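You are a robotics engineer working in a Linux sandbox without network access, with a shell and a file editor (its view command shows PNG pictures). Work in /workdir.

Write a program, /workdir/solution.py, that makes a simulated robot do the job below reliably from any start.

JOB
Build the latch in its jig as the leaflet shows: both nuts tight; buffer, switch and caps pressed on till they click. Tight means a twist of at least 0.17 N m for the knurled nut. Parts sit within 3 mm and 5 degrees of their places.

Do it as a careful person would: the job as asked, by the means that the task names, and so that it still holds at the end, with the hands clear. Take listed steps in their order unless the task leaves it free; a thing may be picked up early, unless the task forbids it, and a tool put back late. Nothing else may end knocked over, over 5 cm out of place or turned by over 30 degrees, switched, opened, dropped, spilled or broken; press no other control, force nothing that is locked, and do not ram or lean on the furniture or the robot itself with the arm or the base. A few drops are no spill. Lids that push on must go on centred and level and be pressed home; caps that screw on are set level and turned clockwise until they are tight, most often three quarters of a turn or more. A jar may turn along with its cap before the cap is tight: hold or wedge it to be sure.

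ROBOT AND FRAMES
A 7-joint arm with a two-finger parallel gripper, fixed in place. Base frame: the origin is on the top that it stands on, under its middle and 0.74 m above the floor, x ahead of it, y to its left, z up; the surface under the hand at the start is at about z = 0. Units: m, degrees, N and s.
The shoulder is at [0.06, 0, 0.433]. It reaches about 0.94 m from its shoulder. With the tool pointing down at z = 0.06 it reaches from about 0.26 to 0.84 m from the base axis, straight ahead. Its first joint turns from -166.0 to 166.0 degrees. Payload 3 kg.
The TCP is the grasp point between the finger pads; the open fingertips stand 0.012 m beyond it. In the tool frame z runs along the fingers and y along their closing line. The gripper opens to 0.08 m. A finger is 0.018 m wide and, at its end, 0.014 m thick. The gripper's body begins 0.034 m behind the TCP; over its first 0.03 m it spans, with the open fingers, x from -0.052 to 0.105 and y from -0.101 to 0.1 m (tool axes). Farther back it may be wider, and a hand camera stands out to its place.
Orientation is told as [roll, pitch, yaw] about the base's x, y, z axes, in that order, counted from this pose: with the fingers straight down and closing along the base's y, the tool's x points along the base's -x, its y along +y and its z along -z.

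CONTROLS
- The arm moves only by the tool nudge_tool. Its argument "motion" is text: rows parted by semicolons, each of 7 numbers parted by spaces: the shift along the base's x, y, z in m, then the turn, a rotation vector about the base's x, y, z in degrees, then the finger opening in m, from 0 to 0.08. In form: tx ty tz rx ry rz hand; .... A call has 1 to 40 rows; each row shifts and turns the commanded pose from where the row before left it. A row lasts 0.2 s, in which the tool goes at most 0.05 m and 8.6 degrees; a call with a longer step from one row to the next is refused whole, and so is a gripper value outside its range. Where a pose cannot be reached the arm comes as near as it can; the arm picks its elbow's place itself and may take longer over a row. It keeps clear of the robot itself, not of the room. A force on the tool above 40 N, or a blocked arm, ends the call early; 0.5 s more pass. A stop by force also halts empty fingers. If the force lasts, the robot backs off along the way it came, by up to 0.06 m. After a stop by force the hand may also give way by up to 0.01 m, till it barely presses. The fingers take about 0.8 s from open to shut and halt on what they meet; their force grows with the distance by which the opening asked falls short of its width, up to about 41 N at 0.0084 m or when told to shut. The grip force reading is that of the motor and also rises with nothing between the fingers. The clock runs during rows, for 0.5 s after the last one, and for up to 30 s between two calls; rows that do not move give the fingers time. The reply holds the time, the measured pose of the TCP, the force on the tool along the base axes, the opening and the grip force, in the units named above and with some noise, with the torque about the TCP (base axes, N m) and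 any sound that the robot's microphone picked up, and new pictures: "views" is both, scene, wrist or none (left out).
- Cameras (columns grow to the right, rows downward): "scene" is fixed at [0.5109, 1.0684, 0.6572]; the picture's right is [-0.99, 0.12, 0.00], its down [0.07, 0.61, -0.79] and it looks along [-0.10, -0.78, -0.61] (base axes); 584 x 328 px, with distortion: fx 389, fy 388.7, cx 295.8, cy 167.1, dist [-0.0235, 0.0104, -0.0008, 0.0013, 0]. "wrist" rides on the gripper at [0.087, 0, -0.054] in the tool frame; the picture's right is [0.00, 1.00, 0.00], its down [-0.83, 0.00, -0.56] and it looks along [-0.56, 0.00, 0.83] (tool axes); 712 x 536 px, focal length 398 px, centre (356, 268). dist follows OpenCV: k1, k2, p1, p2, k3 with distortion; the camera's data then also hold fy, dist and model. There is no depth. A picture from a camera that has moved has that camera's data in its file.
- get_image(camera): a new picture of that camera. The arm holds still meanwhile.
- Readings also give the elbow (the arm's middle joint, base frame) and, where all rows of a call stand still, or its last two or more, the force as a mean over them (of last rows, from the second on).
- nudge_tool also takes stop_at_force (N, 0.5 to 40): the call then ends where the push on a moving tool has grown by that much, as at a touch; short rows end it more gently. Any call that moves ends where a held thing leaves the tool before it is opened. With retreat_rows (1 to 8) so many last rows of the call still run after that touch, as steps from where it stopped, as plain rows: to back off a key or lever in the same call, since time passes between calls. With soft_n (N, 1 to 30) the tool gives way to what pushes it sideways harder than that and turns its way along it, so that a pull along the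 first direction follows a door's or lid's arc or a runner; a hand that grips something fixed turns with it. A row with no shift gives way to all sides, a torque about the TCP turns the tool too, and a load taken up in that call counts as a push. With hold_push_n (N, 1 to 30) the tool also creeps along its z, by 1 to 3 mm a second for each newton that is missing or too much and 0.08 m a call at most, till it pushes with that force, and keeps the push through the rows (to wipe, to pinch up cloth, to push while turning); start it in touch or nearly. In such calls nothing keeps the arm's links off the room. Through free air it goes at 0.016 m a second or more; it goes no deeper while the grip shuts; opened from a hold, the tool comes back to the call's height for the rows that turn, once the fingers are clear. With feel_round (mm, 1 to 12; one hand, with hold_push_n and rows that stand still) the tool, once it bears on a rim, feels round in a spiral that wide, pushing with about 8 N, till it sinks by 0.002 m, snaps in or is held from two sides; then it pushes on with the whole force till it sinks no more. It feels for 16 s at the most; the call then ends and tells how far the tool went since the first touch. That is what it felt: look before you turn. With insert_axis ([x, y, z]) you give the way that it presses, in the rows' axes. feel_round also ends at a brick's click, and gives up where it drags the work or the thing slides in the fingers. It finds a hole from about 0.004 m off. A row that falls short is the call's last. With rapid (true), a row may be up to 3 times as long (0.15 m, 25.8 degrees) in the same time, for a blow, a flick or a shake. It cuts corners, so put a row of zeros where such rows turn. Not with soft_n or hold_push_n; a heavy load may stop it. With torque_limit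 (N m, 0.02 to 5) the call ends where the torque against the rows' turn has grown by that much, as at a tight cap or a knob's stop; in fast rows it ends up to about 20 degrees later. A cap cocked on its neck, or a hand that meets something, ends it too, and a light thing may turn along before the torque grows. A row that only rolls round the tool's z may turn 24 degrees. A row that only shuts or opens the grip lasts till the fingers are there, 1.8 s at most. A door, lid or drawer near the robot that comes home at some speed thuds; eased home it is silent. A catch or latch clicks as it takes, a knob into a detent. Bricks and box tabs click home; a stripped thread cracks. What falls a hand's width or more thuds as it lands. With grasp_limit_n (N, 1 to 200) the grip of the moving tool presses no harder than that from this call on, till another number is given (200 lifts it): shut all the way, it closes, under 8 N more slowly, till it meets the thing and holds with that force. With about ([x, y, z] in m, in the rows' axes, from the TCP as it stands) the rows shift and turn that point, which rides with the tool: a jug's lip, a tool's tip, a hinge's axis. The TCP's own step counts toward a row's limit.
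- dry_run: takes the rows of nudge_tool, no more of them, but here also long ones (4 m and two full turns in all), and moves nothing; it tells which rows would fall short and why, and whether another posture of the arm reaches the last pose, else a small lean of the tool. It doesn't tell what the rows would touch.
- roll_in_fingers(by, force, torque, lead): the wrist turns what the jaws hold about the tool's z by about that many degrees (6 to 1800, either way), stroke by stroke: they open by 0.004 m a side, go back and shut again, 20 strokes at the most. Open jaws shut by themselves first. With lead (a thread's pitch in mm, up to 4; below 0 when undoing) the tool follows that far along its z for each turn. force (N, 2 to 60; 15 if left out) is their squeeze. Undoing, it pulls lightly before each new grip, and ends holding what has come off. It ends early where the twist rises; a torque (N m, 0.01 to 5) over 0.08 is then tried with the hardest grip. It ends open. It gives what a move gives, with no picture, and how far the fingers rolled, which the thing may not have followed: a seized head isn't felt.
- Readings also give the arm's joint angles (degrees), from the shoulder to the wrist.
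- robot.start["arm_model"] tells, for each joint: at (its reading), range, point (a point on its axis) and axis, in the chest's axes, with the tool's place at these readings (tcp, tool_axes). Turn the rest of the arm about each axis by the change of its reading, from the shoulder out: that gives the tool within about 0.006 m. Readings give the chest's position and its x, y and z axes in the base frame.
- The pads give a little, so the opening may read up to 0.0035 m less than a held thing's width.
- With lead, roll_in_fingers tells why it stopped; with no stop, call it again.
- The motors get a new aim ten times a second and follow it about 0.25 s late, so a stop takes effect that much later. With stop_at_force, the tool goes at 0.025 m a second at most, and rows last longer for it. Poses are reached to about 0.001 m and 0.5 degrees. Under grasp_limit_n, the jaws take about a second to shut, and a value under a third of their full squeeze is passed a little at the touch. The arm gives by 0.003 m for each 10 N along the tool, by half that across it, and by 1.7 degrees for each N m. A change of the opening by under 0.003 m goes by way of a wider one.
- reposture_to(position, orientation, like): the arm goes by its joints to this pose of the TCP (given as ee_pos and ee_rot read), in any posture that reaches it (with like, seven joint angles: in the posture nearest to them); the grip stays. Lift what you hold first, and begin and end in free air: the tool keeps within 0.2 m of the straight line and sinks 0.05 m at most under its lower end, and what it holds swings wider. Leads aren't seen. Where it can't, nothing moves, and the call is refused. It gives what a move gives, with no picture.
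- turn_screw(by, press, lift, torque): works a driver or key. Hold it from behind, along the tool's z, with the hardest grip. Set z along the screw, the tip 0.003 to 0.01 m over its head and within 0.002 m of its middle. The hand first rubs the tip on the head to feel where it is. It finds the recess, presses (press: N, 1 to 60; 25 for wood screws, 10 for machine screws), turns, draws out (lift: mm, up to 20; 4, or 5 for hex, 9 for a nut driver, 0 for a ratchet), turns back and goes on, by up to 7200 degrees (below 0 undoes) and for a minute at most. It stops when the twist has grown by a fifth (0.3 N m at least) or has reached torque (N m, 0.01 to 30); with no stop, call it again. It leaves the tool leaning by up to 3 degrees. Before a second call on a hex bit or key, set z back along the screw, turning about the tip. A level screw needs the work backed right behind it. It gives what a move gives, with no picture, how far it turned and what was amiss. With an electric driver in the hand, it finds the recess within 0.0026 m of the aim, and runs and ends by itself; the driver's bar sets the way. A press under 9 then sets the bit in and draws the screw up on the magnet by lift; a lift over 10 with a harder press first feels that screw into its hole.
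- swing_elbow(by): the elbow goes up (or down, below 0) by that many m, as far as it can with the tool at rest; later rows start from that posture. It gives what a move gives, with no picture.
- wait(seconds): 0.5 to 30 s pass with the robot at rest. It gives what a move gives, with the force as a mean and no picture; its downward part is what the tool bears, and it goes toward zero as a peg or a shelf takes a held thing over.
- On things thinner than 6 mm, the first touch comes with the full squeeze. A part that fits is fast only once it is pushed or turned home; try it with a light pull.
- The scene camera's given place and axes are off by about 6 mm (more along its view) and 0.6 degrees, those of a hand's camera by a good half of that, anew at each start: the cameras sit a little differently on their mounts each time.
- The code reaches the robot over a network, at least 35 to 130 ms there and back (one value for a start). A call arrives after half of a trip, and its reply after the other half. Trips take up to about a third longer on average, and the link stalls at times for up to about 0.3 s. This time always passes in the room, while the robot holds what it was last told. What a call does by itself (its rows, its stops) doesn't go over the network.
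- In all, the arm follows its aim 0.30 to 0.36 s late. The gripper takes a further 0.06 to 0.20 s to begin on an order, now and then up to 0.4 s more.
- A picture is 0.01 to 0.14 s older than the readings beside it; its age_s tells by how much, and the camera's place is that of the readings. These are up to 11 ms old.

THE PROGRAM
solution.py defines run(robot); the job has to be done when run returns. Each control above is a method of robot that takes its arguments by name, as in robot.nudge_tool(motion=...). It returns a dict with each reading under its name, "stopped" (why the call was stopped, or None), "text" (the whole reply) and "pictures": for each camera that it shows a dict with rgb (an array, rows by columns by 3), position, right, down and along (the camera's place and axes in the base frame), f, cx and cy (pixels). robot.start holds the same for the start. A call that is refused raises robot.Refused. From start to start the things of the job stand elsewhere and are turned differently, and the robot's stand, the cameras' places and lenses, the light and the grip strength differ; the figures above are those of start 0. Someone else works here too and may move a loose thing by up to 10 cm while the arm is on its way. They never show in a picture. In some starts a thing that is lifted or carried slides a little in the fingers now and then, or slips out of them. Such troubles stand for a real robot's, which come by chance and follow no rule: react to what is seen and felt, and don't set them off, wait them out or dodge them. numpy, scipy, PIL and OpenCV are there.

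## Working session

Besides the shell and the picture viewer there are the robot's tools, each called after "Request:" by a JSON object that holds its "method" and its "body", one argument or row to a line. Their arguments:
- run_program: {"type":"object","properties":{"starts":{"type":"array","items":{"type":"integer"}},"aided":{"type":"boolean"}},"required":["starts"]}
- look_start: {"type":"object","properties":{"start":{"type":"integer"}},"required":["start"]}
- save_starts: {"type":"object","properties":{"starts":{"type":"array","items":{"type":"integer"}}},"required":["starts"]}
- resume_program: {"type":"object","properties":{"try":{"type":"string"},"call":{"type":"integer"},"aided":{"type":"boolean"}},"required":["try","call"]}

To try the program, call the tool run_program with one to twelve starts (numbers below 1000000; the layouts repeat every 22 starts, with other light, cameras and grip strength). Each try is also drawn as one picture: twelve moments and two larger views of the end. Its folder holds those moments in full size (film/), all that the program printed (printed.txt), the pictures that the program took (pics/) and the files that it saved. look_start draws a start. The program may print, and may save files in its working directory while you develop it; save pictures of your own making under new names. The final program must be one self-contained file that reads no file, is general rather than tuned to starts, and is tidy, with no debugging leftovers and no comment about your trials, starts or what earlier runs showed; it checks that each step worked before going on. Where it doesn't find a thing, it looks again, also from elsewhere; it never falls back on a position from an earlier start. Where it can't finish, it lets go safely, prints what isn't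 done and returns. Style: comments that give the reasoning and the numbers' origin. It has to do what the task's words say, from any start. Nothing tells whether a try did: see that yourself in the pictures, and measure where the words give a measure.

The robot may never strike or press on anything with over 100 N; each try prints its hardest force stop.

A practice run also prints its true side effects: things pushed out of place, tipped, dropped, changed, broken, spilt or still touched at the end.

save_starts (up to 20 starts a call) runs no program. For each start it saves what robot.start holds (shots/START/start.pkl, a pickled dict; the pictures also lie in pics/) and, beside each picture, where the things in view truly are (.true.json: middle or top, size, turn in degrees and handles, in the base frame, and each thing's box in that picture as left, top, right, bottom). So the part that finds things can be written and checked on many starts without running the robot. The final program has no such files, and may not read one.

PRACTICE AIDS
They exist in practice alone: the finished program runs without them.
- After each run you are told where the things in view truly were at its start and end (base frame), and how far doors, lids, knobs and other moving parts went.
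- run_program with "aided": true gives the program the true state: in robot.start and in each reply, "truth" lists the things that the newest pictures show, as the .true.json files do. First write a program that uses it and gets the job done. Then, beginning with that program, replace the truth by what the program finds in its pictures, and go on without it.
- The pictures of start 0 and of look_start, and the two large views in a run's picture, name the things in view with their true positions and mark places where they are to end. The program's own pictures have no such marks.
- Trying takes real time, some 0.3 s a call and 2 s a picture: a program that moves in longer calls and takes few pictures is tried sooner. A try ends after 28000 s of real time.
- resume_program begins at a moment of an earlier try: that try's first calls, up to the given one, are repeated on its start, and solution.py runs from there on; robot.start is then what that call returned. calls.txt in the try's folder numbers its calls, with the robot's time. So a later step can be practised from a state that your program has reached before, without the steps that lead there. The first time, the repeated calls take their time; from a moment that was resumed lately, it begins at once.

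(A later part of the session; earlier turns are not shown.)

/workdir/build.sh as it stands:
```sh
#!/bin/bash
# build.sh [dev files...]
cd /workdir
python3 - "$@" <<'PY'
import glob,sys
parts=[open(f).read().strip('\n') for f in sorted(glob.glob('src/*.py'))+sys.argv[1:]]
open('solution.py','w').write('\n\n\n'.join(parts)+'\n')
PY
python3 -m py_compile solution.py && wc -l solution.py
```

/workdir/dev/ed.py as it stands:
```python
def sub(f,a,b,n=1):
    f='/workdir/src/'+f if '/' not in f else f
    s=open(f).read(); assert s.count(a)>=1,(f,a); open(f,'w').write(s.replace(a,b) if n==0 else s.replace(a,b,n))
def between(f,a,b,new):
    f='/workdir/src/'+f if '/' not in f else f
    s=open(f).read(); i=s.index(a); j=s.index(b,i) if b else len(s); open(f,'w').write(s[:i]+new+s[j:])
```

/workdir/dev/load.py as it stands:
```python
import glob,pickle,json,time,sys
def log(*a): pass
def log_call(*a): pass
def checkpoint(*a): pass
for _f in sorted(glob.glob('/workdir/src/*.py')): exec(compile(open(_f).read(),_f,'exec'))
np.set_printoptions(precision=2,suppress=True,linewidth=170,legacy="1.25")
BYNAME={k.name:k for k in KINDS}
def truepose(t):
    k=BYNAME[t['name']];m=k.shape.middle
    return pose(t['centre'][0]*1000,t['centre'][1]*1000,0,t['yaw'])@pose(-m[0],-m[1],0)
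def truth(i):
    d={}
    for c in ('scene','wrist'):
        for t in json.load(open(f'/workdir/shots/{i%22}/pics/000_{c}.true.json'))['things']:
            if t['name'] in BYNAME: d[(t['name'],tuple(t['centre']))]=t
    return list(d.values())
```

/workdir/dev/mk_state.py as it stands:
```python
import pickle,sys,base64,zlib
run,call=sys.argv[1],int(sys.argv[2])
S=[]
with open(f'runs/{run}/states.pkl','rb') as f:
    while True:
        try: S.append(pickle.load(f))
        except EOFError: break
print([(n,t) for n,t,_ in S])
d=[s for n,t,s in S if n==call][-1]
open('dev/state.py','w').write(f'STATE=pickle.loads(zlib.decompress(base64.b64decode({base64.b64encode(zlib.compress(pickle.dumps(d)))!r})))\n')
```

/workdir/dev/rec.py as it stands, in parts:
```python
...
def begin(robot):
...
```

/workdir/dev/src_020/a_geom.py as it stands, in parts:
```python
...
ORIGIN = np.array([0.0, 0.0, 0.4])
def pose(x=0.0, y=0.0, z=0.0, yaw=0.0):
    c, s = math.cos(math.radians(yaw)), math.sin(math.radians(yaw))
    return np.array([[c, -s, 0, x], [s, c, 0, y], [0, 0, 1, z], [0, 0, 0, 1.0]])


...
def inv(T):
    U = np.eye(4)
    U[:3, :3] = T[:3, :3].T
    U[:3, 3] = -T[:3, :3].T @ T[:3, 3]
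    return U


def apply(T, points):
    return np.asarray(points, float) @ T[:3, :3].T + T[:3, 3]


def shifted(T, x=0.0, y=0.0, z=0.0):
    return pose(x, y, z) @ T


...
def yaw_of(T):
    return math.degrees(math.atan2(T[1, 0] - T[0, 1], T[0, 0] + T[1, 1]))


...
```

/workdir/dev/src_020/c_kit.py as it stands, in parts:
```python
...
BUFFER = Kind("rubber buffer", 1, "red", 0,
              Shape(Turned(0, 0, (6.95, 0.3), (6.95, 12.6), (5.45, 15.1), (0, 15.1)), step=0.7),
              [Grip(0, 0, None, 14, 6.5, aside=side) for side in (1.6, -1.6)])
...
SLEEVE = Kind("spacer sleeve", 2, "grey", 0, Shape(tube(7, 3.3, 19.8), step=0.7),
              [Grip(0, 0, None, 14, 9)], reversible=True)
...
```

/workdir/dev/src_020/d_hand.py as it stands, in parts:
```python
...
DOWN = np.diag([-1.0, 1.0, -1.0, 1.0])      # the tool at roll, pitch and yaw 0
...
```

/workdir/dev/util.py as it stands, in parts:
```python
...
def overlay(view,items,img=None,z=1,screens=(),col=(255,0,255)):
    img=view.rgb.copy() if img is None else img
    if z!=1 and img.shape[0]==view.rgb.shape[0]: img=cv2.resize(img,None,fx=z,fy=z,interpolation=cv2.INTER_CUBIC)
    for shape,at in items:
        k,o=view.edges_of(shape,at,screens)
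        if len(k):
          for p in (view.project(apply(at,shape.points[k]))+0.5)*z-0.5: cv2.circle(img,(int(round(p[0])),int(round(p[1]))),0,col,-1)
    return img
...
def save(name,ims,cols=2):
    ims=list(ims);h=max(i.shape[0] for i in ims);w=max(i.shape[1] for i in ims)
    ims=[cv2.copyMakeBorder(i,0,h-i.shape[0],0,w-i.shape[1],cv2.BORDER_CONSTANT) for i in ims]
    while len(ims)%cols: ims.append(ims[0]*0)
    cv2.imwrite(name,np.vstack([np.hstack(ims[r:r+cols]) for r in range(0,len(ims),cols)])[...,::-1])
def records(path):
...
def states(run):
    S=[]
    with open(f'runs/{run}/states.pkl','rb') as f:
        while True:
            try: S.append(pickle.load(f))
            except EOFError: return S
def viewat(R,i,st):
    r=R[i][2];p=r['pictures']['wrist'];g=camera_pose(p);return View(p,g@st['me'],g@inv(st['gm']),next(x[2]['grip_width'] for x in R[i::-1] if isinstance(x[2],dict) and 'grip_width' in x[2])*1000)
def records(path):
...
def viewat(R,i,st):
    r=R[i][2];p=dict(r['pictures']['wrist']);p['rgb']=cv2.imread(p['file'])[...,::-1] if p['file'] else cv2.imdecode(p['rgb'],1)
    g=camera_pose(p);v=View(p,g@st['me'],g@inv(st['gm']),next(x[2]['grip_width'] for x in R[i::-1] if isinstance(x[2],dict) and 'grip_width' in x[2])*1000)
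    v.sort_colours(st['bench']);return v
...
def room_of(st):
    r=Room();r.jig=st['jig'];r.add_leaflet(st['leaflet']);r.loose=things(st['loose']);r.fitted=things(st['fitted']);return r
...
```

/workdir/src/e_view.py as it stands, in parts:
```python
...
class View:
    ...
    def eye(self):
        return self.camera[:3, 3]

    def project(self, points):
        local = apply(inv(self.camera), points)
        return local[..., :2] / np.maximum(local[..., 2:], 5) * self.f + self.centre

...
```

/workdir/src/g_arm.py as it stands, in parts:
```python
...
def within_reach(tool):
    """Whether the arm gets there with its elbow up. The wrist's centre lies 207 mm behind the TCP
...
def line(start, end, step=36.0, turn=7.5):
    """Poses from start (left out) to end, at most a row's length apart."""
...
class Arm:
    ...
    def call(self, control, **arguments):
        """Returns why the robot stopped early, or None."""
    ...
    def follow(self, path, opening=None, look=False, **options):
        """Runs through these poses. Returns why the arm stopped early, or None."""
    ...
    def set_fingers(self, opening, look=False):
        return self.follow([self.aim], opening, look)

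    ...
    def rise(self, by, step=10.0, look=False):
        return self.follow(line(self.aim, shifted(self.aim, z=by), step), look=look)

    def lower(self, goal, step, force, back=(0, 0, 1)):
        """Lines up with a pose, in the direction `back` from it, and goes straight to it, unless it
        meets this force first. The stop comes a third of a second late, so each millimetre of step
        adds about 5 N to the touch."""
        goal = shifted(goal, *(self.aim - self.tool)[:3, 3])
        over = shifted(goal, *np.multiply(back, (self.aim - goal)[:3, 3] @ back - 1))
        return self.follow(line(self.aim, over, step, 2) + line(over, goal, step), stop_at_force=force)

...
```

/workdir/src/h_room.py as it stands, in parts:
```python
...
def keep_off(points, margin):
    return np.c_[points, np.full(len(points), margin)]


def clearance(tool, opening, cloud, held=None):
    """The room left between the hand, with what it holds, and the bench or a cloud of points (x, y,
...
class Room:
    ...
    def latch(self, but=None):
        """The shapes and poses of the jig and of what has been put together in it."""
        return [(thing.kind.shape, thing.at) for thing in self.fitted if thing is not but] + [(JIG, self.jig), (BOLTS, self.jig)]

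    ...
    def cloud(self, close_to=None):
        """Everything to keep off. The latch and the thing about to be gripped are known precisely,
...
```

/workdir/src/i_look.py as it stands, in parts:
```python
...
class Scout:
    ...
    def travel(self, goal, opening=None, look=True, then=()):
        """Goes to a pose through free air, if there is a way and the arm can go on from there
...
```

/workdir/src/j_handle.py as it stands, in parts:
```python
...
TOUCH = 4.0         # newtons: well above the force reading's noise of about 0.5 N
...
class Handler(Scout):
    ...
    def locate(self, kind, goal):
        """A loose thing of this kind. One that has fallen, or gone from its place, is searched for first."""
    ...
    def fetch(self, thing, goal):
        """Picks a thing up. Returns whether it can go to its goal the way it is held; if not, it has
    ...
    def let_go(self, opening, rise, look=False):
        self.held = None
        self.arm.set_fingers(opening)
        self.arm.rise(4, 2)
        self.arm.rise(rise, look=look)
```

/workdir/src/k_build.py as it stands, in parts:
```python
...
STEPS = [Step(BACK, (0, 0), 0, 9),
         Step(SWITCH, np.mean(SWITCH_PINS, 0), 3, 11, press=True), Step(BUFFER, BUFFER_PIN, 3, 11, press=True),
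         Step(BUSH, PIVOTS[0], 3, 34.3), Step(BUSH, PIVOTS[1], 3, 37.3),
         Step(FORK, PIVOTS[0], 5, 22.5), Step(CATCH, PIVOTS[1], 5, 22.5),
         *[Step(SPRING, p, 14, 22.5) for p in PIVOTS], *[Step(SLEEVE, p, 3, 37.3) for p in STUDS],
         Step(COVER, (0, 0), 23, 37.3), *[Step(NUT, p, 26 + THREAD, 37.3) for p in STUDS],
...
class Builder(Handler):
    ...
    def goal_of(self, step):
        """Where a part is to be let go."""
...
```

```bash
cd /workdir; cat > /tmp/t12.py <<'E'
exec(open('/workdir/dev/util.py').read())
ims=[]
for run,n in (('021_start31',193),('021_start33',190),('021_start38',215)):
    R=records(run)
    if run.endswith('38'): print(R[n][0],R[n][1],R[n][2]['text'])
    st=[s for k,t,s in states(run) if k>n and t=='coil spring'][0];room=room_of(st)
    print(run,'tool in jig',apply(inv(room.jig),np.array(R[n][2]['ee_pos'])*1000),R[n][2]['ee_rot'][2]-yaw_of(room.jig),R[n-1][2]['grip_width'],R[n][2]['grip_width'])
    buf=[t for t in room.fitted if t.kind is BUFFER][0]
    for i in (n-3 if run[-2:]!='31' else n-5,n+2):
        v=viewat(R,i,st);p=v.project(apply(room.jig,(10,5,30)))
        im=overlay(v,[(BUFFER.shape,buf.at)],z=2,screens=room.latch(but=buf));ims.append(cv2.getRectSubPix(im,(660,400),tuple(2*p)))
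save('pics/q3.png',ims,2)
E
python3 /tmp/t12.py; grep -c "heard: pop" runs/020_*/log.txt runs/019_*/log.txt | grep -v ":0"; sed -n 120,140p dev/src_019/k_build.py
```

```text
021_start31 tool in jig [30.86  4.61 46.3 ] 249.8511944720878 0.0183 0.0221
021_start33 tool in jig [29.86  6.88 48.  ] 79.82037622872787 0.0177 0.0222
nudge_tool {'motion': '0.000000 0.000000 0.000000 0.000000 0.000000 0.000000 0.022200', 'views': 'none'} time: 496.0
ee_pos: [0.4353, -0.1024, 0.0482]
ee_rot: [0.2, -0.3, 35.1]
force: [-0.3, -0.2, -0.7]
mean force: [0.14, -0.29, 0.14]
wrist_torque: [-0.01, 0.03, 0.0]
grip_width: 0.0223
grasp_force: 0.1
joint angles: [-16.9, 35.0, -0.6, 149.4, -8.9, -4.4, -43.5]
elbow: [0.2972, -0.0761, 0.6408]
joints allow a turn about the tool's z of: [230.0, -220.0]
chest position: [0.0001, 0.0001, 0.4329]
chest axes: [[1.0, 0.0, 0.0], [0.0, 1.0, 0.0], [0.0, 0.0, 1.0]]
heard: pop
021_start38 tool in jig [30.44  5.54 48.2 ] 80.07573115995959 0.0182 0.0223
runs/020_start31/log.txt:1
runs/020_start35/log.txt:1
runs/019_start31/log.txt:1
        scores = view.edge_scores(NUT.shape, shifted(goal, z=expected), np.array([shifted(goal, z=z) for z in heights]))
        return heights[np.argmax(scores - 0.005 * np.abs(heights - expected))]

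    def tighten(self):
        """Turns on in small steps with the full grip. Returns whether the twist became tight."""
        arm = self.arm
        arm.set_fingers(self.grasp.grip.width - 6)
        for _ in range(30):
            arm.roll(3, 1, torque_limit=0.2)
            log('   twist', arm.reply['wrist_torque'], arm.reply['force'], round(stance_of(arm.tool)[3], 1))
            if abs(arm.reply["wrist_torque"][2]) > TIGHT:
                return True
        return False

    def screw_on(self, goal):
        """Runs the nut down in strokes with a light grip, whose pads slip before the thread can
        come to harm, and measures its height after each."""
        arm, grip = self.arm, self.grasp.grip
        loose, light = grip.width + 4, grip.width - 3         # 3 mm short of the width is about 15 N
        home = goal @ tool_on(grip, 0)
        low, high = self.free_spins(home, loose)
```

View /workdir/pics/q3.png

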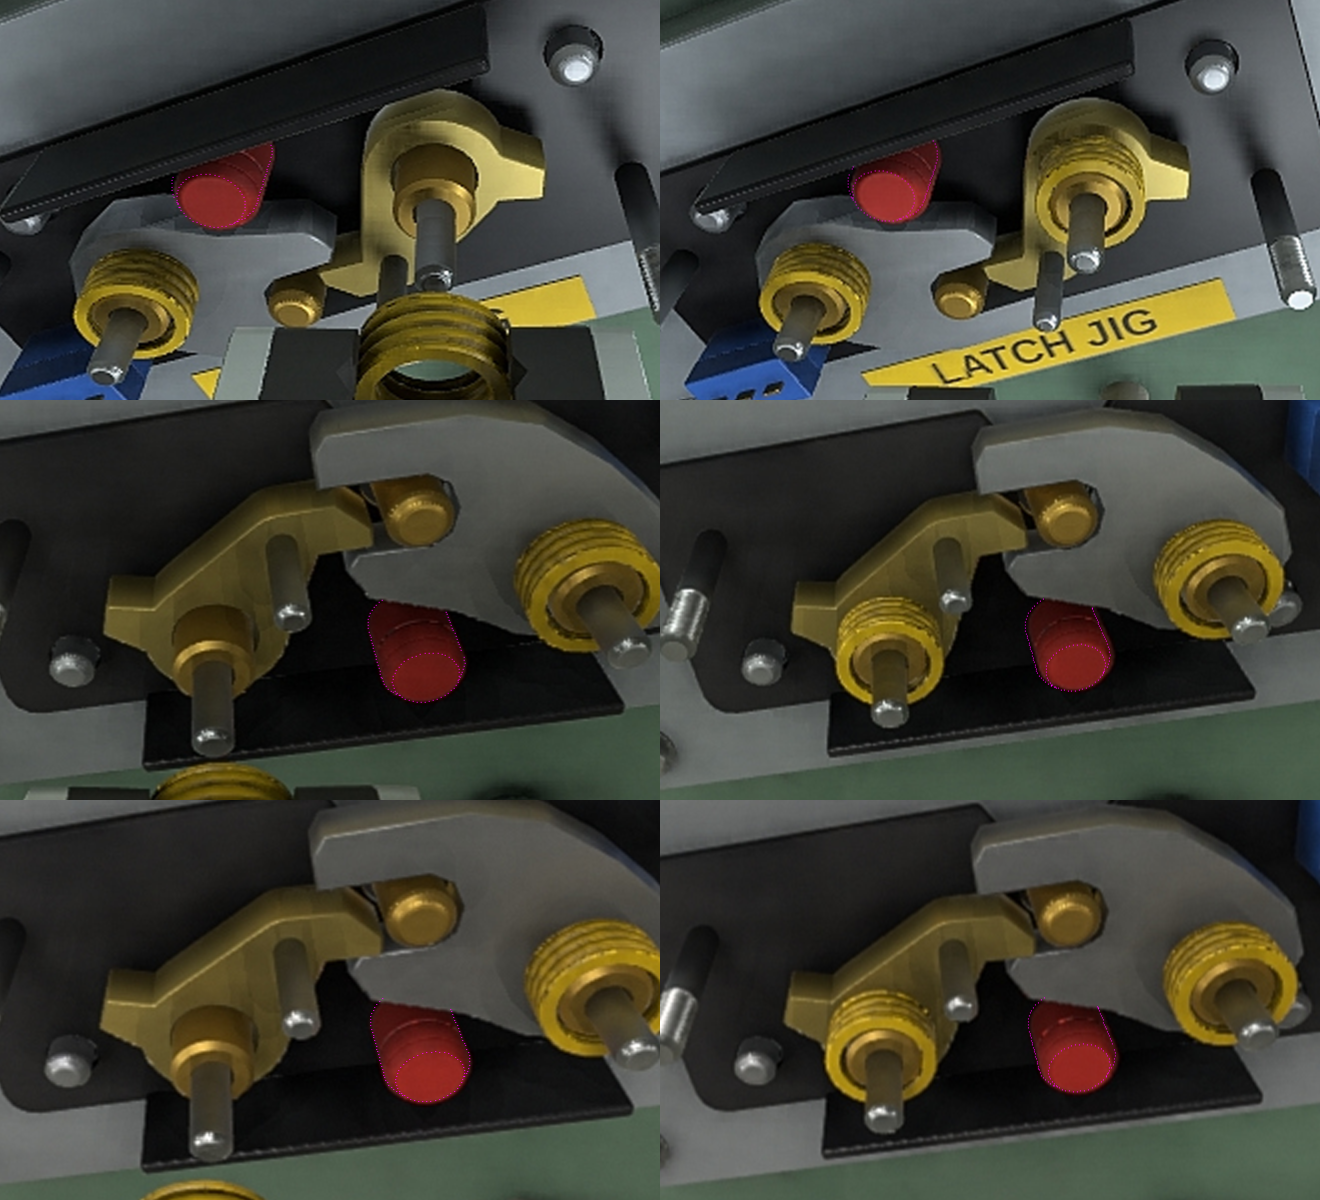

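```bash
cd /workdir; cat > /tmp/t13.py <<'E'
exec(open('/workdir/dev/util.py').read())
import re,os
for run in sorted(os.listdir('runs')):
    if not os.path.exists(f'runs/{run}/rec.pkl') or run<'020': continue
    R=records(run);S=states(run)
    pops=[i for i,r in enumerate(R) if isinstance(r[2],dict) and 'pop' in r[2].get('text','').split('heard')[-1][:20]]
    out=[]
    for n,t,st in S:
        if t in('coil spring','flanged bush','pawl','forked claw'):
            room=room_of(st);i=n-2;r=R[i][2]
            T=np.eye(4);T[:3,:3]=Rotation.from_euler('xyz',r['ee_rot'],degrees=True).as_matrix();T=pose(*np.array(r['ee_pos'])*1000-ORIGIN)@T@DOWN
            buf=[t for t in room.fitted if t.kind is BUFFER][0]
            c=clearance(T,r['grip_width']*1000,keep_off(apply(buf.at,BUFFER.shape.skin),0))
            L=inv(room.jig)@T
            if c<7 or i in pops: print(run,t,i,'POP' if i in pops else '   ',L[:3,3].round(1),round(math.degrees(math.atan2(L[1,1],L[0,1]))%180),'gap to buffer',round(c,1),R[i-1][2]['grip_width'],r['grip_width'],R[i-1][2]['grasp_force'])
    print(run,'pops',pops) if pops else 0
E
python3 /tmp/t13.py | sort -k2,3 -s
```

```text
020_start1 coil spring 203     [-28.7   1.9  51.3] 170 gap to buffer 5.4 0.0178 0.0218 26.4
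020_start1 coil spring 217     [29.9  6.2 48.4] 170 gap to buffer 3.1 0.0182 0.0217 26.4
020_start20 coil spring 194     [-28.2   2.7  52. ] 170 gap to buffer 4.4 0.0176 0.0218 44.7
020_start20 coil spring 222     [27.7  6.2 48.1] 165 gap to buffer 2.2 0.0178 0.0218 44.1
020_start31 coil spring 190 POP [30.1  5.  48.6] 160 gap to buffer 3.8 0.0179 0.0219 23.1
020_start33 coil spring 163     [-28.4   1.3  52.4] 175 gap to buffer 4.0 0.0177 0.0215 43.0
020_start33 coil spring 197     [30.8  5.5 48.2] 10 gap to buffer 3.0 0.0179 0.0222 42.9
020_start35 coil spring 193 POP [29.6  5.6 47.8] 155 gap to buffer 2.3 0.0179 0.0219 30.8
020_start7 coil spring 236     [29.9  6.1 49.2] 15 gap to buffer 3.9 0.0177 0.0219 25.8
021_start25 coil spring 193     [-30.4   3.3  46.5] 162 gap to buffer 4.5 0.0182 0.0217 27.9
021_start25 coil spring 209     [28.5  6.5 47.8] 10 gap to buffer 1.4 0.0185 0.0223 28.2
021_start31 coil spring 193 POP [30.9  4.6 45.9] 160 gap to buffer 4.9 0.0183 0.0221 22.7
021_start33 coil spring 162     [-27.8   2.2  52.7] 175 gap to buffer 3.8 0.0179 0.022 42.9
021_start33 coil spring 190 POP [29.9  6.9 47.6] 170 gap to buffer 2.4 0.0177 0.0222 43.3
021_start35 coil spring 218     [30.5  6.4 47.4] 160 gap to buffer 3.8 0.0183 0.0223 30.9
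021_start38 coil spring 215 POP [30.4  5.5 47.8] 170 gap to buffer 3.4 0.0182 0.0223 25.9
021_start40 coil spring 181     [-28.5   2.6  53. ] 180 gap to buffer 2.9 0.0184 0.0226 23.8
021_start40 coil spring 212     [31.2  5.  47.1] 5 gap to buffer 3.3 0.0181 0.0219 24.1
021_start41 coil spring 181     [30.9  5.9 48.5] 160 gap to buffer 3.5 0.018 0.0222 28.1
021_start43 coil spring 254     [-29.    1.2  52.6] 175 gap to buffer 4.3 0.0183 0.0222 29.2
021_start43 coil spring 271     [28.4  8.8 47.6] 169 gap to buffer 0.5 0.018 0.022 29.2
020_start20 flanged bush 130     [29.9  7.5 41.7] 170 gap to buffer 6.1 0.0118 0.0159 43.8
020_start24 flanged bush 120     [29.   8.2 45.1] 20 gap to buffer 5.9 0.0119 0.0162 34.4
020_start31 flanged bush 113     [30.2  6.4 42.7] 20 gap to buffer 6.1 0.0122 0.0162 23.0
020_start35 flanged bush 92     [-25.9   3.6  42.9] 90 gap to buffer 6.9 0.0121 0.016 30.9
020_start35 flanged bush 107     [30.1  5.4 42.6] 155 gap to buffer 5.8 0.0121 0.0161 31.4
020_start41 flanged bush 113     [30.4  5.5 43.7] 170 gap to buffer 6.7 0.0121 0.0162 27.6
020_start7 flanged bush 149     [30.8  7.3 42.8] 20 gap to buffer 6.8 0.0121 0.0163 25.9
021_start25 flanged bush 110     [29.3  7.8 43.3] 20 gap to buffer 4.9 0.0122 0.0161 28.1
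021_start33 flanged bush 105     [29.9  7.2 42.8] 20 gap to buffer 6.5 0.0115 0.0159 42.3
021_start35 flanged bush 93     [-26.1   1.3  42.3] 90 gap to buffer 6.8 0.0122 0.0162 31.2
021_start35 flanged bush 108     [30.   6.3 44.2] 155 gap to buffer 5.9 0.012 0.0161 30.9
021_start38 flanged bush 113     [29.7  4.9 43.1] 10 gap to buffer 5.2 0.0123 0.0159 26.6
021_start41 flanged bush 106     [30.1  6.1 42.6] 170 gap to buffer 6.2 0.012 0.0158 27.3
021_start43 flanged bush 165     [29.8  7.4 44.8] 25 gap to buffer 7.0 0.0122 0.016 29.6
021_start38 pawl 157     [15.3 -8.6 50. ] 120 gap to buffer 6.1 0.0044 0.0087 26.0
020_start31 pops [190]
021_start33 pops [190]
020_start35 pops [193]
021_start31 pops [193]
021_start38 pops [215]
```

```bash
cd /workdir; cat > /tmp/t14.py <<'E'
exec(open('/workdir/dev/util.py').read())
import os
for run in sorted(os.listdir('runs')):
    if not os.path.exists(f'runs/{run}/rec.pkl') or run<'020': continue
    R=records(run);S=states(run)
    sp=[(n,st) for n,t,st in S if t=='coil spring']
    if len(sp)<2: continue
    n,st=sp[1];i=n-2;r=R[i][2];room=room_of(st)
    print(run,i,'POP' if 'pop' in r['text'] else '   ','dt',round(r['time']-R[i-1][2]['time'],1),'spin',round((r['ee_rot'][2]-yaw_of(room.jig)+90)%360),R[i][1]['motion'].split()[-1],'F before',R[i-1][2]['force'],'after',r['force'],'dpos',((np.array(r['ee_pos'])-R[i-1][2]['ee_pos'])*1000).round(1), 'buffer',apply(inv(room.fitted[0].at),room.fitted[2].middle).round(1))
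E
python3 /tmp/t14.py; sed -n 213,218p runs/021_start38/calls.txt | cut -c1-200; cat runs/021_start38/printed.txt | tail -5
```

```text
020_start1 217     dt 1.6 spin 170 0.022200 F before [0.1, -0.7, 0.0] after [-0.5, -0.7, -1.0] dpos [-0.9 -0.7 -0.1] buffer [-3.5 17.6 10.7]
020_start20 222     dt 1.2 spin 165 0.021800 F before [0.7, -0.6, 0.3] after [-0.4, -0.7, -0.9] dpos [ 0.1  1.  -0.1] buffer [-4.  17.3 10.7]
020_start31 190 POP dt 1.3 spin 340 0.021900 F before [-0.6, 0.7, 1.5] after [-0.5, -0.1, -0.2] dpos [-0.5  0.3 -0.3] buffer [-3.  17.4 10.7]
020_start33 197     dt 1.5 spin 10 0.021900 F before [0.4, -0.4, 0.1] after [-0.7, -0.4, 0.2] dpos [0. 0. 0.] buffer [-3.7 16.9 10.7]
020_start35 193 POP dt 1.6 spin 155 0.021900 F before [0.4, 0.1, 0.3] after [0.7, -0.4, 0.0] dpos [-0.9  0.3 -0.3] buffer [-3.3 17.2 10.7]
020_start7 236     dt 1.6 spin 195 0.021700 F before [0.0, 0.3, 1.0] after [0.0, -0.2, 0.5] dpos [ 0.  -0.1  0. ] buffer [-3.7 16.7 10.7]
021_start25 209     dt 1.1 spin 190 0.022500 F before [0.2, 0.7, 1.2] after [0.4, 0.9, -0.8] dpos [ 0.   0.  -0.1] buffer [-4.  16.6 10.7]
021_start31 193 POP dt 1.3 spin 340 0.022300 F before [1.4, 0.0, 1.0] after [-0.2, -0.6, 1.4] dpos [-0.1  0.   0.1] buffer [-4.4 17.7 10.7]
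021_start33 190 POP dt 1.5 spin 170 0.021700 F before [-0.3, 0.8, -0.5] after [0.1, -0.4, 0.2] dpos [ 0.  -0.2  0.3] buffer [-3.8 17.1 10.7]
021_start35 218     dt 1.1 spin 160 0.022300 F before [-0.9, 0.5, 0.7] after [0.9, 1.2, -0.1] dpos [ 0.   0.  -0.1] buffer [-4.  16.9 10.7]
021_start38 215 POP dt 1.6 spin 170 0.022200 F before [0.2, 0.1, 1.0] after [-0.3, -0.2, -0.7] dpos [ 0.  -0.1  0. ] buffer [-3.8 16.6 10.7]
021_start40 212     dt 1.6 spin 185 0.022100 F before [-0.3, 0.9, 0.8] after [-0.5, 0.1, 0.6] dpos [0. 0. 0.] buffer [-3.8 16.9 10.7]
021_start41 181     dt 1.3 spin 340 0.022000 F before [0.6, -0.2, 0.4] after [0.2, -0.2, 0.2] dpos [0. 0. 0.] buffer [-3.7 16.6 10.7]
021_start43 271     dt 1.5 spin 169 0.022000 F before [-1.7, -1.2, 1.5] after [0.4, 0.3, 0.0] dpos [ 0.8 -0.6  0.5] buffer [-3.3 17.4 10.7]
213 490.7 s nudge_tool
214 494.4 s nudge_tool
215 496.0 s nudge_tool
216 497.1 s nudge_tool
217 499.5 s nudge_tool
218 503.5 s dry_run
```

```bash
cd /workdir; python3 dev/mk_state.py 021_start38 217 | cut -c1-100; cat > dev/x_pop.py <<'E'
def run(robot):
    s=begin(robot);arm,room=s.arm,s.room
    plate=room.fitted[0].at
    tool=plate@pose(-2,14,18.1+12,90)@DOWN
    if not within_reach(tool): tool=tool@pose(yaw=180)
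    print('travel',s.travel(shifted(tool,z=35),0), arm.width)
    print(arm.lower(shifted(tool,z=-3),1,TOUCH),(inv(plate)@arm.tool)[:3,3],arm.reply['force'],arm.clicked)
    for f in (6,10,15,20):
        arm.follow([arm.aim]*6,hold_push_n=f);print(f,(inv(plate)@arm.tool)[:3,3],arm.reply['force'],arm.clicked)
    arm.rise(40,look=True)
    for a,b in ((18,22),(18,20),(10,30),(18,22)):
        arm.set_fingers(a);arm.set_fingers(a);t=arm.reply['time'];print('from',arm.width,'to',b)
        arm.follow([shifted(arm.aim,z=1)],b);print(round(arm.reply['time']-t,2),arm.width)
        for i in range(3):
            r=robot.get_image(camera='wrist');print({k:v for k,v in r.items() if k in('time','grip_width')})
        arm.set_fingers(b);print(round(arm.reply['time']-t,2),arm.width)
E
./build.sh dev/rec.py dev/state.py dev/x_pop.py
```

```text
[(22, 'survey'), (48, 'seat back plate'), (53, 'back plate'), (64, 'seat sensor switch'), (68, 'sens
2156 solution.py
```

Request:
{"method": "resume_program", "body": {
  "try": "021_start38",
  "call": 217
}}

```text
start 38: the program ran to its end; ended at 539 s after 36 calls; force stops 0; side effects: none; picture: runs/022_start38/film.png
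truly, at the start (base frame, m): back plate middle [0.193, 0.105, 0.019], turned 140.0 degrees; forked claw middle [0.371, -0.367, 0.005], turned 146.0 degrees; pawl middle [0.556, -0.204, 0.014], turned -16.0 degrees; flanged bush middle [0.429, 0.057, 0.01], turned 23.0 degrees; coil spring middle [0.308, 0.041, 0.004], turned -105.0 degrees; spacer sleeve middle [0.463, 0.017, 0.01], turned 46.0 degrees; flanged bush middle [0.496, -0.013, 0.01], turned 140.0 degrees; coil spring middle [0.236, -0.147, 0.004], turned 123.0 degrees; spacer sleeve middle [0.281, -0.091, 0.01], turned 31.0 degrees; cover plate middle [0.542, -0.454, 0.01], turned 81.0 degrees; release lever middle [0.644, -0.248, 0.011], turned 166.0 degrees; rubber buffer middle [0.32, 0.119, 0.008], turned 74.0 degrees; sensor switch middle [0.535, -0.081, 0.008], turned 76.0 degrees; knurled nut middle [0.6, -0.115, 0.008], turned 138.0 degrees; push cap middle [0.338, -0.218, 0.007], turned -171.0 degrees; knurled nut middle [0.78, -0.407, 0.008], turned 116.0 degrees
truly, at the end (base frame, m): back plate middle [0.41, -0.084, 0.039], turned -45.0 degrees; forked claw middle [0.395, -0.077, 0.029], turned -43.0 degrees; pawl middle [0.429, -0.101, 0.039], turned -49.0 degrees; flanged bush middle [0.436, -0.102, 0.033], turned -11.0 degrees; coil spring middle [0.436, -0.102, 0.038], turned -79.0 degrees; spacer sleeve middle [0.463, 0.017, 0.01], turned 46.0 degrees; flanged bush middle [0.392, -0.063, 0.033], turned -148.0 degrees; coil spring middle [0.392, -0.063, 0.039], turned 166.0 degrees; spacer sleeve middle [0.281, -0.091, 0.01], turned 31.0 degrees; cover plate middle [0.542, -0.454, 0.01], turned 81.0 degrees; release lever middle [0.644, -0.248, 0.011], turned 166.0 degrees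; rubber buffer middle [0.419, -0.07, 0.031], turned 38.0 degrees; sensor switch middle [0.359, -0.057, 0.031], turned -44.0 degrees; knurled nut middle [0.6, -0.115, 0.008], turned 138.0 degrees; push cap middle [0.338, -0.218, 0.007], turned -171.0 degrees; knurled nut middle [0.78, -0.407, 0.008], turned 116.0 degrees
travel True 0.1
stopped in row 38: the force on the tool changed by as much as was asked; the commanded pose now lies on the row's line, as far along as the tool got [-2.65 13.43 30.1 ] [-0.2, 0.2, 0.4] True
6 [-2.65 13.43 30.1 ] [-1.9, -0.1, 6.6] True
10 [-2.65 13.43 30.1 ] [-2.6, 0.1, 9.0] True
15 [-2.65 13.43 30.1 ] [-3.4, 0.2, 14.5] True
20 [-2.65 13.43 30.1 ] [-6.0, 0.6, 20.6] True
from 18.0 to 22
1.6 21.9
{}
{}
{}
2.8 21.9
from 18.0 to 20
1.6 20.1
{}
{}
{}
2.8 20.1
from 10.0 to 30
1.6 30.099999999999998
{}
{}
{}
2.9 30.099999999999998
from 18.1 to 22
1.6 22.2
{}
{}
{}
2.8 22.2
```

```bash
cd /workdir; cat runs/022_start38/log.txt; python3 - <<'E'
exec(open('/workdir/dev/util.py').read())
for i,(n,kw,r) in enumerate(records('022_start38')[:12]):
    if isinstance(r,dict): print(i,n,r.get('time'),r.get('stopped'),[l for l in r.get('text','').splitlines() if 'heard' in l],r.get('force'))
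E
```

```text
[3]    heard: snap
0 start 499.5 None [] [-0.2, 0.4, 0.5]
1 dry_run None None [] None
2 nudge_tool 501.2 None [] [-0.9, -0.9, 0.0]
3 nudge_tool 509.5 stopped in row 38: the force on the tool changed by as much as was asked; the commanded pose now lies on the row's line, as far along as the tool got ['heard: snap'] [-0.2, 0.2, 0.4]
4 nudge_tool 511.4 None [] [-1.9, -0.1, 6.6]
5 nudge_tool 513.3 None [] [-2.6, 0.1, 9.0]
6 nudge_tool 515.3 None [] [-3.4, 0.2, 14.5]
7 nudge_tool 517.2 None [] [-6.0, 0.6, 20.6]
8 nudge_tool 519.2 None [] [-0.8, 0.3, 0.2]
9 nudge_tool 520.5 None [] [0.4, 1.3, 0.7]
10 nudge_tool 521.5 None [] [0.6, 1.1, -0.2]
11 nudge_tool 523.1 None [] [-0.4, -0.5, -0.3]
```

```bash
cd /workdir; cat > dev/x_over.py <<'E'
def run(robot):
    s=begin(robot);arm,room=s.arm,s.room
    step=STEPS[9];goal=s.goal_of(step)
    for _ in range(3):
        if s.fetch(s.locate(SLEEVE,goal),goal): break
    w=arm.width;print('held',w)
    # stand it beside the jig's end, closing line along the jig's x
    for side,yaw in itertools.product((1,-1),(90,-90)):
        tool=room.jig@pose(side*(104.8+14.3+7+12),0,21,yaw)@DOWN
        if within_reach(tool) and clearance(tool,w+6,room.cloud(),None)>0 and s.travel(shifted(tool,z=40),look=False): break
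    else: print('no way');return
    out=room.jig[:3,0]*side
    arm.follow(line(arm.aim,shifted(tool,z=1),5))
    X=lambda:(arm.tool[:3,3]-room.jig[:3,3])@out
    print(arm.follow(line(arm.aim,shifted(arm.aim,*(-out*16)),0.5),stop_at_force=2),X(),arm.reply['force'])
    x0=X()
    arm.follow(line(arm.aim,shifted(arm.aim,*(out*10)),2));arm.follow([shifted(arm.aim,z=-1)])
    for extra in (4,2,7):
      for g in (10,8,6,5,4,3):
        arm.follow([shifted(arm.aim,*(out*(x0+g-X())))]*3)
        w=arm.width;arm.opening=w+extra;t=arm.reply['time']
        m='; '.join(f'0 0 {0.0001*(-1)**i} 0 0 0 {arm.opening/1000:.5f}' for i in range(8))
        st=arm.call('nudge_tool',motion=m,stop_at_force=2.5)
        print('extra',extra,'gap',round(X()-x0,1),'w',w,arm.width,round(arm.reply['time']-t,1),st and st[:30],arm.reply['force'])
        arm.set_fingers(0)
    s.let_go(30,40)
E
./build.sh dev/rec.py dev/state.py dev/x_over.py
```

```text
2166 solution.py
```

Request:
{"method": "resume_program", "body": {
  "try": "021_start38",
  "call": 217
}}

```text
start 38: the program ran to its end; ended at 546 s after 21 calls; force stops 0; side effects: latch spacer1 is still touched; picture: runs/023_start38/film.png
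truly, at the start (base frame, m): back plate middle [0.193, 0.105, 0.019], turned 140.0 degrees; forked claw middle [0.371, -0.367, 0.005], turned 146.0 degrees; pawl middle [0.556, -0.204, 0.014], turned -16.0 degrees; flanged bush middle [0.429, 0.057, 0.01], turned 23.0 degrees; coil spring middle [0.308, 0.041, 0.004], turned -105.0 degrees; spacer sleeve middle [0.463, 0.017, 0.01], turned 46.0 degrees; flanged bush middle [0.496, -0.013, 0.01], turned 140.0 degrees; coil spring middle [0.236, -0.147, 0.004], turned 123.0 degrees; spacer sleeve middle [0.281, -0.091, 0.01], turned 31.0 degrees; cover plate middle [0.542, -0.454, 0.01], turned 81.0 degrees; release lever middle [0.644, -0.248, 0.011], turned 166.0 degrees; rubber buffer middle [0.32, 0.119, 0.008], turned 74.0 degrees; sensor switch middle [0.535, -0.081, 0.008], turned 76.0 degrees; knurled nut middle [0.6, -0.115, 0.008], turned 138.0 degrees; push cap middle [0.338, -0.218, 0.007], turned -171.0 degrees; knurled nut middle [0.78, -0.407, 0.008], turned 116.0 degrees
truly, at the end (base frame, m): back plate middle [0.41, -0.084, 0.039], turned -45.0 degrees; pawl middle [0.429, -0.101, 0.039], turned -49.0 degrees; coil spring middle [0.436, -0.102, 0.038], turned -79.0 degrees; spacer sleeve middle [0.463, 0.017, 0.01], turned 46.0 degrees; spacer sleeve middle [0.467, -0.248, 0.041], turned 31.0 degrees; cover plate middle [0.542, -0.454, 0.01], turned 81.0 degrees; release lever middle [0.644, -0.248, 0.011], turned 166.0 degrees; knurled nut middle [0.6, -0.115, 0.008], turned 138.0 degrees; push cap middle [0.338, -0.218, 0.007], turned -171.0 degrees; knurled nut middle [0.78, -0.407, 0.008], turned 116.0 degrees; leaflet middle [0.661, 0.079, 0.133], turned -34.0 degrees
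held 13.2
no way
```

```bash
cd /workdir; python3 - <<'E'
exec(open('/workdir/dev/ed.py').read())
f='/workdir/dev/x_over.py'
sub(f,"for side,yaw in itertools.product((1,-1),(90,-90)):","for side,yy,yaw in itertools.product((1,-1),(18,-20,22,-25),(90,-90)):")
sub(f,"(104.8+14.3+7+12),0,21,yaw)","(104.8+14.3+7+12),yy,21,yaw)")
sub(f,"if within_reach(tool) and clearance(tool,w+6,room.cloud(),None)>0 and","print(side,yy,yaw,within_reach(tool),clearance(tool,w+6,room.cloud()),clearance(shifted(tool,*(-room.jig[:3,0]*side*10)),w,room.cloud()))\n        if within_reach(tool) and clearance(tool,w+6,room.cloud())>0 and clearance(shifted(tool,*(-room.jig[:3,0]*side*10)),w,room.cloud())>0 and")
E
./build.sh dev/rec.py dev/state.py dev/x_over.py
cat > /tmp/t15.py <<'E'
exec(open('/workdir/dev/util.py').read())
st=[s for n,t,s in states('021_start38') if n==217][-1];room=room_of(st)
for side,yy,yaw in itertools.product((1,-1),(18,-20,22,-25),(90,-90)):
    tool=room.jig@pose(side*(104.8+14.3+7+12),yy,21,yaw)@DOWN
    print(side,yy,yaw,within_reach(tool),round(clearance(tool,19,room.cloud()),1),round(clearance(shifted(tool,*(-room.jig[:3,0]*side*10)),13,room.cloud()),1))
E
python3 /tmp/t15.py
```

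```text
2167 solution.py
1 18 90 True 3.9 -2.5
1 18 -90 False 3.9 -2.5
1 -20 90 True -2.5 -2.5
1 -20 -90 False -2.5 -2.5
1 22 90 True 3.9 -2.5
1 22 -90 False 3.9 -2.5
1 -25 90 True -2.5 -2.5
1 -25 -90 False -2.5 -2.5
-1 18 90 True -2.5 -2.5
-1 18 -90 False -2.5 -2.5
-1 -20 90 False 4.1 0.4
-1 -20 -90 False 4.1 0.4
-1 22 90 True -2.5 -2.5
-1 22 -90 False -2.5 -2.5
-1 -25 90 False 7.5 2.5
-1 -25 -90 False 7.5 2.5
```

```bash
cd /workdir; cat > /tmp/t15.py <<'E'
exec(open('/workdir/dev/util.py').read())
st=[s for n,t,s in states('021_start38') if n==217][-1];room=room_of(st)
for side,xx,yaw in itertools.product((1,-1),(92,-92,0),(0,180)):
    tool=room.jig@pose(xx,side*(51.85+14.3+7+12),21,yaw)@DOWN
    print(side,xx,yaw,within_reach(tool),round(clearance(tool,19,room.cloud()),1),round(clearance(shifted(tool,*(-room.jig[:3,1]*side*10)),13,room.cloud()),1))
E
python3 /tmp/t15.py
```

```text
1 92 0 True 6.9 2.5
1 92 180 True 6.9 2.5
1 -92 0 True -7.3 2.4
1 -92 180 True -7.3 2.4
1 0 0 True 2.7 2.5
1 0 180 True 2.7 2.5
-1 92 0 True 6.9 2.5
-1 92 180 True 6.9 2.5
-1 -92 0 False -9.1 -8.7
-1 -92 180 False -9.1 -8.7
-1 0 0 True 2.7 2.5
-1 0 180 True 2.7 2.5
```

```bash
cd /workdir; cat > dev/x_over.py <<'E'
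def run(robot):
    s=begin(robot);arm,room=s.arm,s.room
    step=STEPS[9];goal=s.goal_of(step)
    for _ in range(3):
        if s.fetch(s.locate(SLEEVE,goal),goal): break
    w=arm.width;print('held',w)
    tool=room.jig@pose(92,-(51.85+14.3+7+12),21,0)@DOWN
    print(s.travel(shifted(tool,z=40),look=False))
    out=-room.jig[:3,1]
    arm.follow(line(arm.aim,shifted(tool,z=1),5))
    X=lambda:(arm.tool[:3,3]-room.jig[:3,3])@out
    print(arm.follow(line(arm.aim,shifted(arm.aim,*(-out*16)),0.5),stop_at_force=2),X(),arm.reply['force'])
    x0=X()
    arm.follow(line(arm.aim,shifted(arm.aim,*(out*10)),2));arm.follow([shifted(arm.aim,z=-1)])
    for extra in (4,2,7):
      for g in (12,9,7,6,5,4,3):
        arm.follow([shifted(arm.aim,*(out*(x0+g-X())))]*3)
        w=arm.width;arm.opening=w+extra;t=arm.reply['time'];gap=X()-x0
        m='; '.join(f'0 0 {0.0001*(-1)**i} 0 0 0 {arm.opening/1000:.5f}' for i in range(8))
        st=arm.call('nudge_tool',motion=m,stop_at_force=2.5)
        print('extra',extra,'gap',round(gap,1),'w',round(w,1),round(arm.width,1),round(arm.reply['time']-t,1),st and st[:20],arm.reply['force'])
        arm.set_fingers(0)
    s.let_go(30,40)
E
./build.sh dev/rec.py dev/state.py dev/x_over.py
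```

```text
2163 solution.py
```

Request:
{"method": "resume_program", "body": {
  "try": "021_start38",
  "call": 217
}}

```text
start 38: the program ran to its end; ended at 669 s after 93 calls; force stops 0; side effects: none; picture: runs/024_start38/film.png
truly, at the start (base frame, m): back plate middle [0.193, 0.105, 0.019], turned 140.0 degrees; forked claw middle [0.371, -0.367, 0.005], turned 146.0 degrees; pawl middle [0.556, -0.204, 0.014], turned -16.0 degrees; flanged bush middle [0.429, 0.057, 0.01], turned 23.0 degrees; coil spring middle [0.308, 0.041, 0.004], turned -105.0 degrees; spacer sleeve middle [0.463, 0.017, 0.01], turned 46.0 degrees; flanged bush middle [0.496, -0.013, 0.01], turned 140.0 degrees; coil spring middle [0.236, -0.147, 0.004], turned 123.0 degrees; spacer sleeve middle [0.281, -0.091, 0.01], turned 31.0 degrees; cover plate middle [0.542, -0.454, 0.01], turned 81.0 degrees; release lever middle [0.644, -0.248, 0.011], turned 166.0 degrees; rubber buffer middle [0.32, 0.119, 0.008], turned 74.0 degrees; sensor switch middle [0.535, -0.081, 0.008], turned 76.0 degrees; knurled nut middle [0.6, -0.115, 0.008], turned 138.0 degrees; push cap middle [0.338, -0.218, 0.007], turned -171.0 degrees; knurled nut middle [0.78, -0.407, 0.008], turned 116.0 degrees
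truly, at the end (base frame, m): back plate middle [0.41, -0.084, 0.039], turned -45.0 degrees; forked claw middle [0.395, -0.077, 0.029], turned -43.0 degrees; pawl middle [0.429, -0.101, 0.039], turned -49.0 degrees; coil spring middle [0.436, -0.102, 0.038], turned -79.0 degrees; spacer sleeve middle [0.463, 0.017, 0.01], turned 46.0 degrees; spacer sleeve middle [0.42, -0.208, 0.01], turned -43.0 degrees; cover plate middle [0.542, -0.454, 0.01], turned 81.0 degrees; release lever middle [0.644, -0.248, 0.011], turned 166.0 degrees; sensor switch middle [0.359, -0.057, 0.031], turned -44.0 degrees; knurled nut middle [0.6, -0.115, 0.008], turned 138.0 degrees; push cap middle [0.338, -0.218, 0.007], turned -171.0 degrees; knurled nut middle [0.78, -0.407, 0.008], turned 116.0 degrees; push cap middle [0.215, -0.041, 0.007], turned -22.0 degrees; leaflet middle [0.661, 0.079, 0.133], turned -34.0 degrees
held 13.299999999999999
True
stopped in row 18: the force on the tool changed by as much as was asked; the commanded pose now lies on the row's line, as far along as the tool got 77.14591595450142 [-0.2, 0.0, 0.2]
extra 4 gap 10.7 w 13.3 17.2 2.5 None [0.0, 0.2, 0.4]
extra 4 gap 8.6 w 13.2 17.2 2.3 None [0.5, -0.2, -1.0]
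extra 4 gap 7.7 w 12.8 17.1 2.3 None [-0.2, -0.1, -0.5]
extra 4 gap 6.2 w 13.2 17.0 2.4 None [-0.7, -0.6, -0.4]
extra 4 gap 4.4 w 13.3 17.5 2.6 None [0.4, -0.1, 0.4]
extra 4 gap 4.4 w 13.0 17.2 2.4 None [0.6, -0.4, 0.3]
extra 4 gap 2.3 w 13.3 17.4 2.7 None [1.1, -0.5, -0.3]
extra 2 gap 12.6 w 13.1 15.2 2.3 None [0.4, 0.4, -0.4]
extra 2 gap 9.1 w 13.0 14.8 2.3 None [-0.3, -0.4, 0.6]
extra 2 gap 7.0 w 13.0 15.0 2.4 None [1.0, 0.6, 0.2]
extra 2 gap 6.1 w 13.1 15.2 2.3 None [-0.2, -0.2, -0.5]
extra 2 gap 5.0 w 13.2 15.3 2.4 None [-0.4, 0.1, -0.5]
extra 2 gap 4.2 w 13.2 15.6 2.4 None [-0.3, -0.7, -0.3]
extra 2 gap 3.3 w 13.5 16.1 2.4 None [0.9, -0.3, 0.5]
extra 7 gap 11.4 w 13.1 20.0 2.7 None [-0.3, -0.8, -0.5]
extra 7 gap 9.3 w 13.3 20.5 2.6 None [-1.1, -0.3, 0.4]
extra 7 gap 6.3 w 13.2 20.2 2.8 None [-0.7, 0.5, 0.2]
extra 7 gap 6.1 w 13.3 20.3 2.6 None [1.2, -0.3, 0.1]
extra 7 gap 5.2 w 13.3 20.1 2.7 None [0.5, 0.1, 0.4]
extra 7 gap 4.0 w 13.2 20.2 2.5 None [-0.2, 0.6, 0.0]
extra 7 gap 3.3 w 13.0 20.2 2.8 None [0.4, -0.6, 0.3]
```

```bash
cd /workdir; cat > dev/x_over.py <<'E'
def run(robot):
    s=begin(robot);arm,room=s.arm,s.room
    out=-room.jig[:3,1]
    X=lambda:(arm.tool[:3,3]-room.jig[:3,3])@out
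    def touch():
        st=arm.follow(line(arm.aim,shifted(arm.aim,*(-out*14)),0.5),stop_at_force=4)
        x=X();f=np.dot(arm.reply['force'],out)
        arm.follow([shifted(arm.aim,*(-out*1.5))]*3);x2=X();f2=np.dot(arm.reply['force'],out)
        return bool(st),round(x-51.85,1),round(f,1),round(x2-51.85,1),round(f2,1)
    for yaw,w,half in ((0,20,10+14.3),(90,0,9)):
        tool=lambda d:room.jig@pose(92,-(51.85+half+9),20+12-d,yaw)@DOWN
        print(s.travel(shifted(tool(0),z=40),w,look=False))
        for d in ((1.5,3,6,10,14,18) if yaw==0 else (2,6,12)):
            arm.follow(line(arm.aim,shifted(tool(0),z=arm.aim[2,3]-32),5)+line(shifted(tool(0),z=arm.aim[2,3]-32),tool(d),5)+[tool(d)]*2)
            print('yaw',yaw,'depth',round(32-arm.tool[2,3],1),'model',half,'w',arm.width,touch())
        if yaw==0:
            x0=None
            arm.follow(line(arm.aim,tool(18),5)+line(tool(18),tool(3),5));x0=touch()[1]+51.85
            for a,b in ((0,20),(20,24),(20,22)):
              for g in (6,4,2.5,1):
                arm.follow([shifted(arm.aim,*(out*(x0+12-X())))],a);arm.set_fingers(a)
                arm.follow([shifted(arm.aim,*(out*(x0+g+(b-20)/2-X())))]*3);gap=X()-x0-(b-20)/2
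                arm.opening=b;d=-out*0.00002
                st=arm.call('nudge_tool',motion='; '.join(f'{d[0]:.6f} {d[1]:.6f} 0 0 0 0 {b/1000}' for i in range(8)),stop_at_force=3)
                print(a,b,'final gap',round(gap,1),round(arm.width,1),st and st[:20],arm.reply['force'])
            arm.follow([shifted(arm.aim,*(out*8))])
        arm.rise(50)
E
./build.sh dev/rec.py dev/state.py dev/x_over.py
```

```text
2167 solution.py
```

Request:
{"method": "resume_program", "body": {
  "try": "021_start38",
  "call": 217
}}

```text
start 38: the program ran to its end; ended at 666 s after 85 calls; force stops 1, the hardest at 40 N; side effects: none; picture: runs/025_start38/film.png
truly, at the start (base frame, m): back plate middle [0.193, 0.105, 0.019], turned 140.0 degrees; forked claw middle [0.371, -0.367, 0.005], turned 146.0 degrees; pawl middle [0.556, -0.204, 0.014], turned -16.0 degrees; flanged bush middle [0.429, 0.057, 0.01], turned 23.0 degrees; coil spring middle [0.308, 0.041, 0.004], turned -105.0 degrees; spacer sleeve middle [0.463, 0.017, 0.01], turned 46.0 degrees; flanged bush middle [0.496, -0.013, 0.01], turned 140.0 degrees; coil spring middle [0.236, -0.147, 0.004], turned 123.0 degrees; spacer sleeve middle [0.281, -0.091, 0.01], turned 31.0 degrees; cover plate middle [0.542, -0.454, 0.01], turned 81.0 degrees; release lever middle [0.644, -0.248, 0.011], turned 166.0 degrees; rubber buffer middle [0.32, 0.119, 0.008], turned 74.0 degrees; sensor switch middle [0.535, -0.081, 0.008], turned 76.0 degrees; knurled nut middle [0.6, -0.115, 0.008], turned 138.0 degrees; push cap middle [0.338, -0.218, 0.007], turned -171.0 degrees; knurled nut middle [0.78, -0.407, 0.008], turned 116.0 degrees
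truly, at the end (base frame, m): back plate middle [0.41, -0.084, 0.039], turned -45.0 degrees; forked claw middle [0.395, -0.077, 0.029], turned -43.0 degrees; spacer sleeve middle [0.463, 0.017, 0.01], turned 46.0 degrees; spacer sleeve middle [0.281, -0.091, 0.01], turned 31.0 degrees; cover plate middle [0.542, -0.454, 0.01], turned 81.0 degrees; release lever middle [0.644, -0.248, 0.011], turned 166.0 degrees; knurled nut middle [0.6, -0.115, 0.008], turned 138.0 degrees; push cap middle [0.338, -0.218, 0.007], turned -171.0 degrees; knurled nut middle [0.78, -0.407, 0.008], turned 116.0 degrees; leaflet middle [0.661, 0.079, 0.133], turned -34.0 degrees
True
yaw 0 depth 2.0 model 24.3 w 20.2 (True, 24.4, 1.6, 24.3, 2.1)
yaw 0 depth 3.2 model 24.3 w 20.1 (True, 24.2, 2.9, 23.8, 5.8)
yaw 0 depth 6.6 model 24.3 w 20.2 (True, 24.2, 1.6, 24.0, 4.7)
yaw 0 depth 10.7 model 24.3 w 19.8 (True, 24.4, 2.0, 24.0, 5.1)
yaw 0 depth 12.8 model 24.3 w 20.0 (True, 24.4, 2.0, 24.0, 5.8)
yaw 0 depth 17.3 model 24.3 w 20.0 (True, 24.2, 1.5, 24.1, 3.7)
0 20 final gap 6.1 20.2 None [-0.7, -0.4, 0.1]
0 20 final gap 4.1 19.9 None [0.7, -0.6, -0.5]
0 20 final gap 2.8 20.0 None [-0.5, -0.7, 0.8]
0 20 final gap 1.5 20.1 None [-0.5, -0.3, -0.4]
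20 24 final gap 6.3 24.0 None [-0.6, -1.1, 0.4]
20 24 final gap 5.0 24.1 None [-0.1, -0.5, 0.6]
20 24 final gap 1.8 23.9 None [0.3, -0.3, -0.2]
20 24 final gap 2.4 24.0 None [-0.5, -0.9, -0.3]
20 22 final gap 6.3 21.9 None [-0.8, 1.2, 0.3]
20 22 final gap 5.3 22.1 None [0.4, 0.3, 0.1]
20 22 final gap 1.9 21.8 None [-0.3, -0.2, -0.2]
20 22 final gap 0.8 21.6 stopped in row 2: th [0.1, -0.4, -0.3]
True
yaw 90 depth 2.5 model 9 w 0.0 (True, 9.0, 1.1, 8.9, 3.0)
yaw 90 depth 5.9 model 9 w 0.0 (True, 9.1, 1.4, 9.1, 2.9)
yaw 90 depth 12.0 model 9 w 0.0 (True, 8.9, 2.9, 8.8, 7.8)
```

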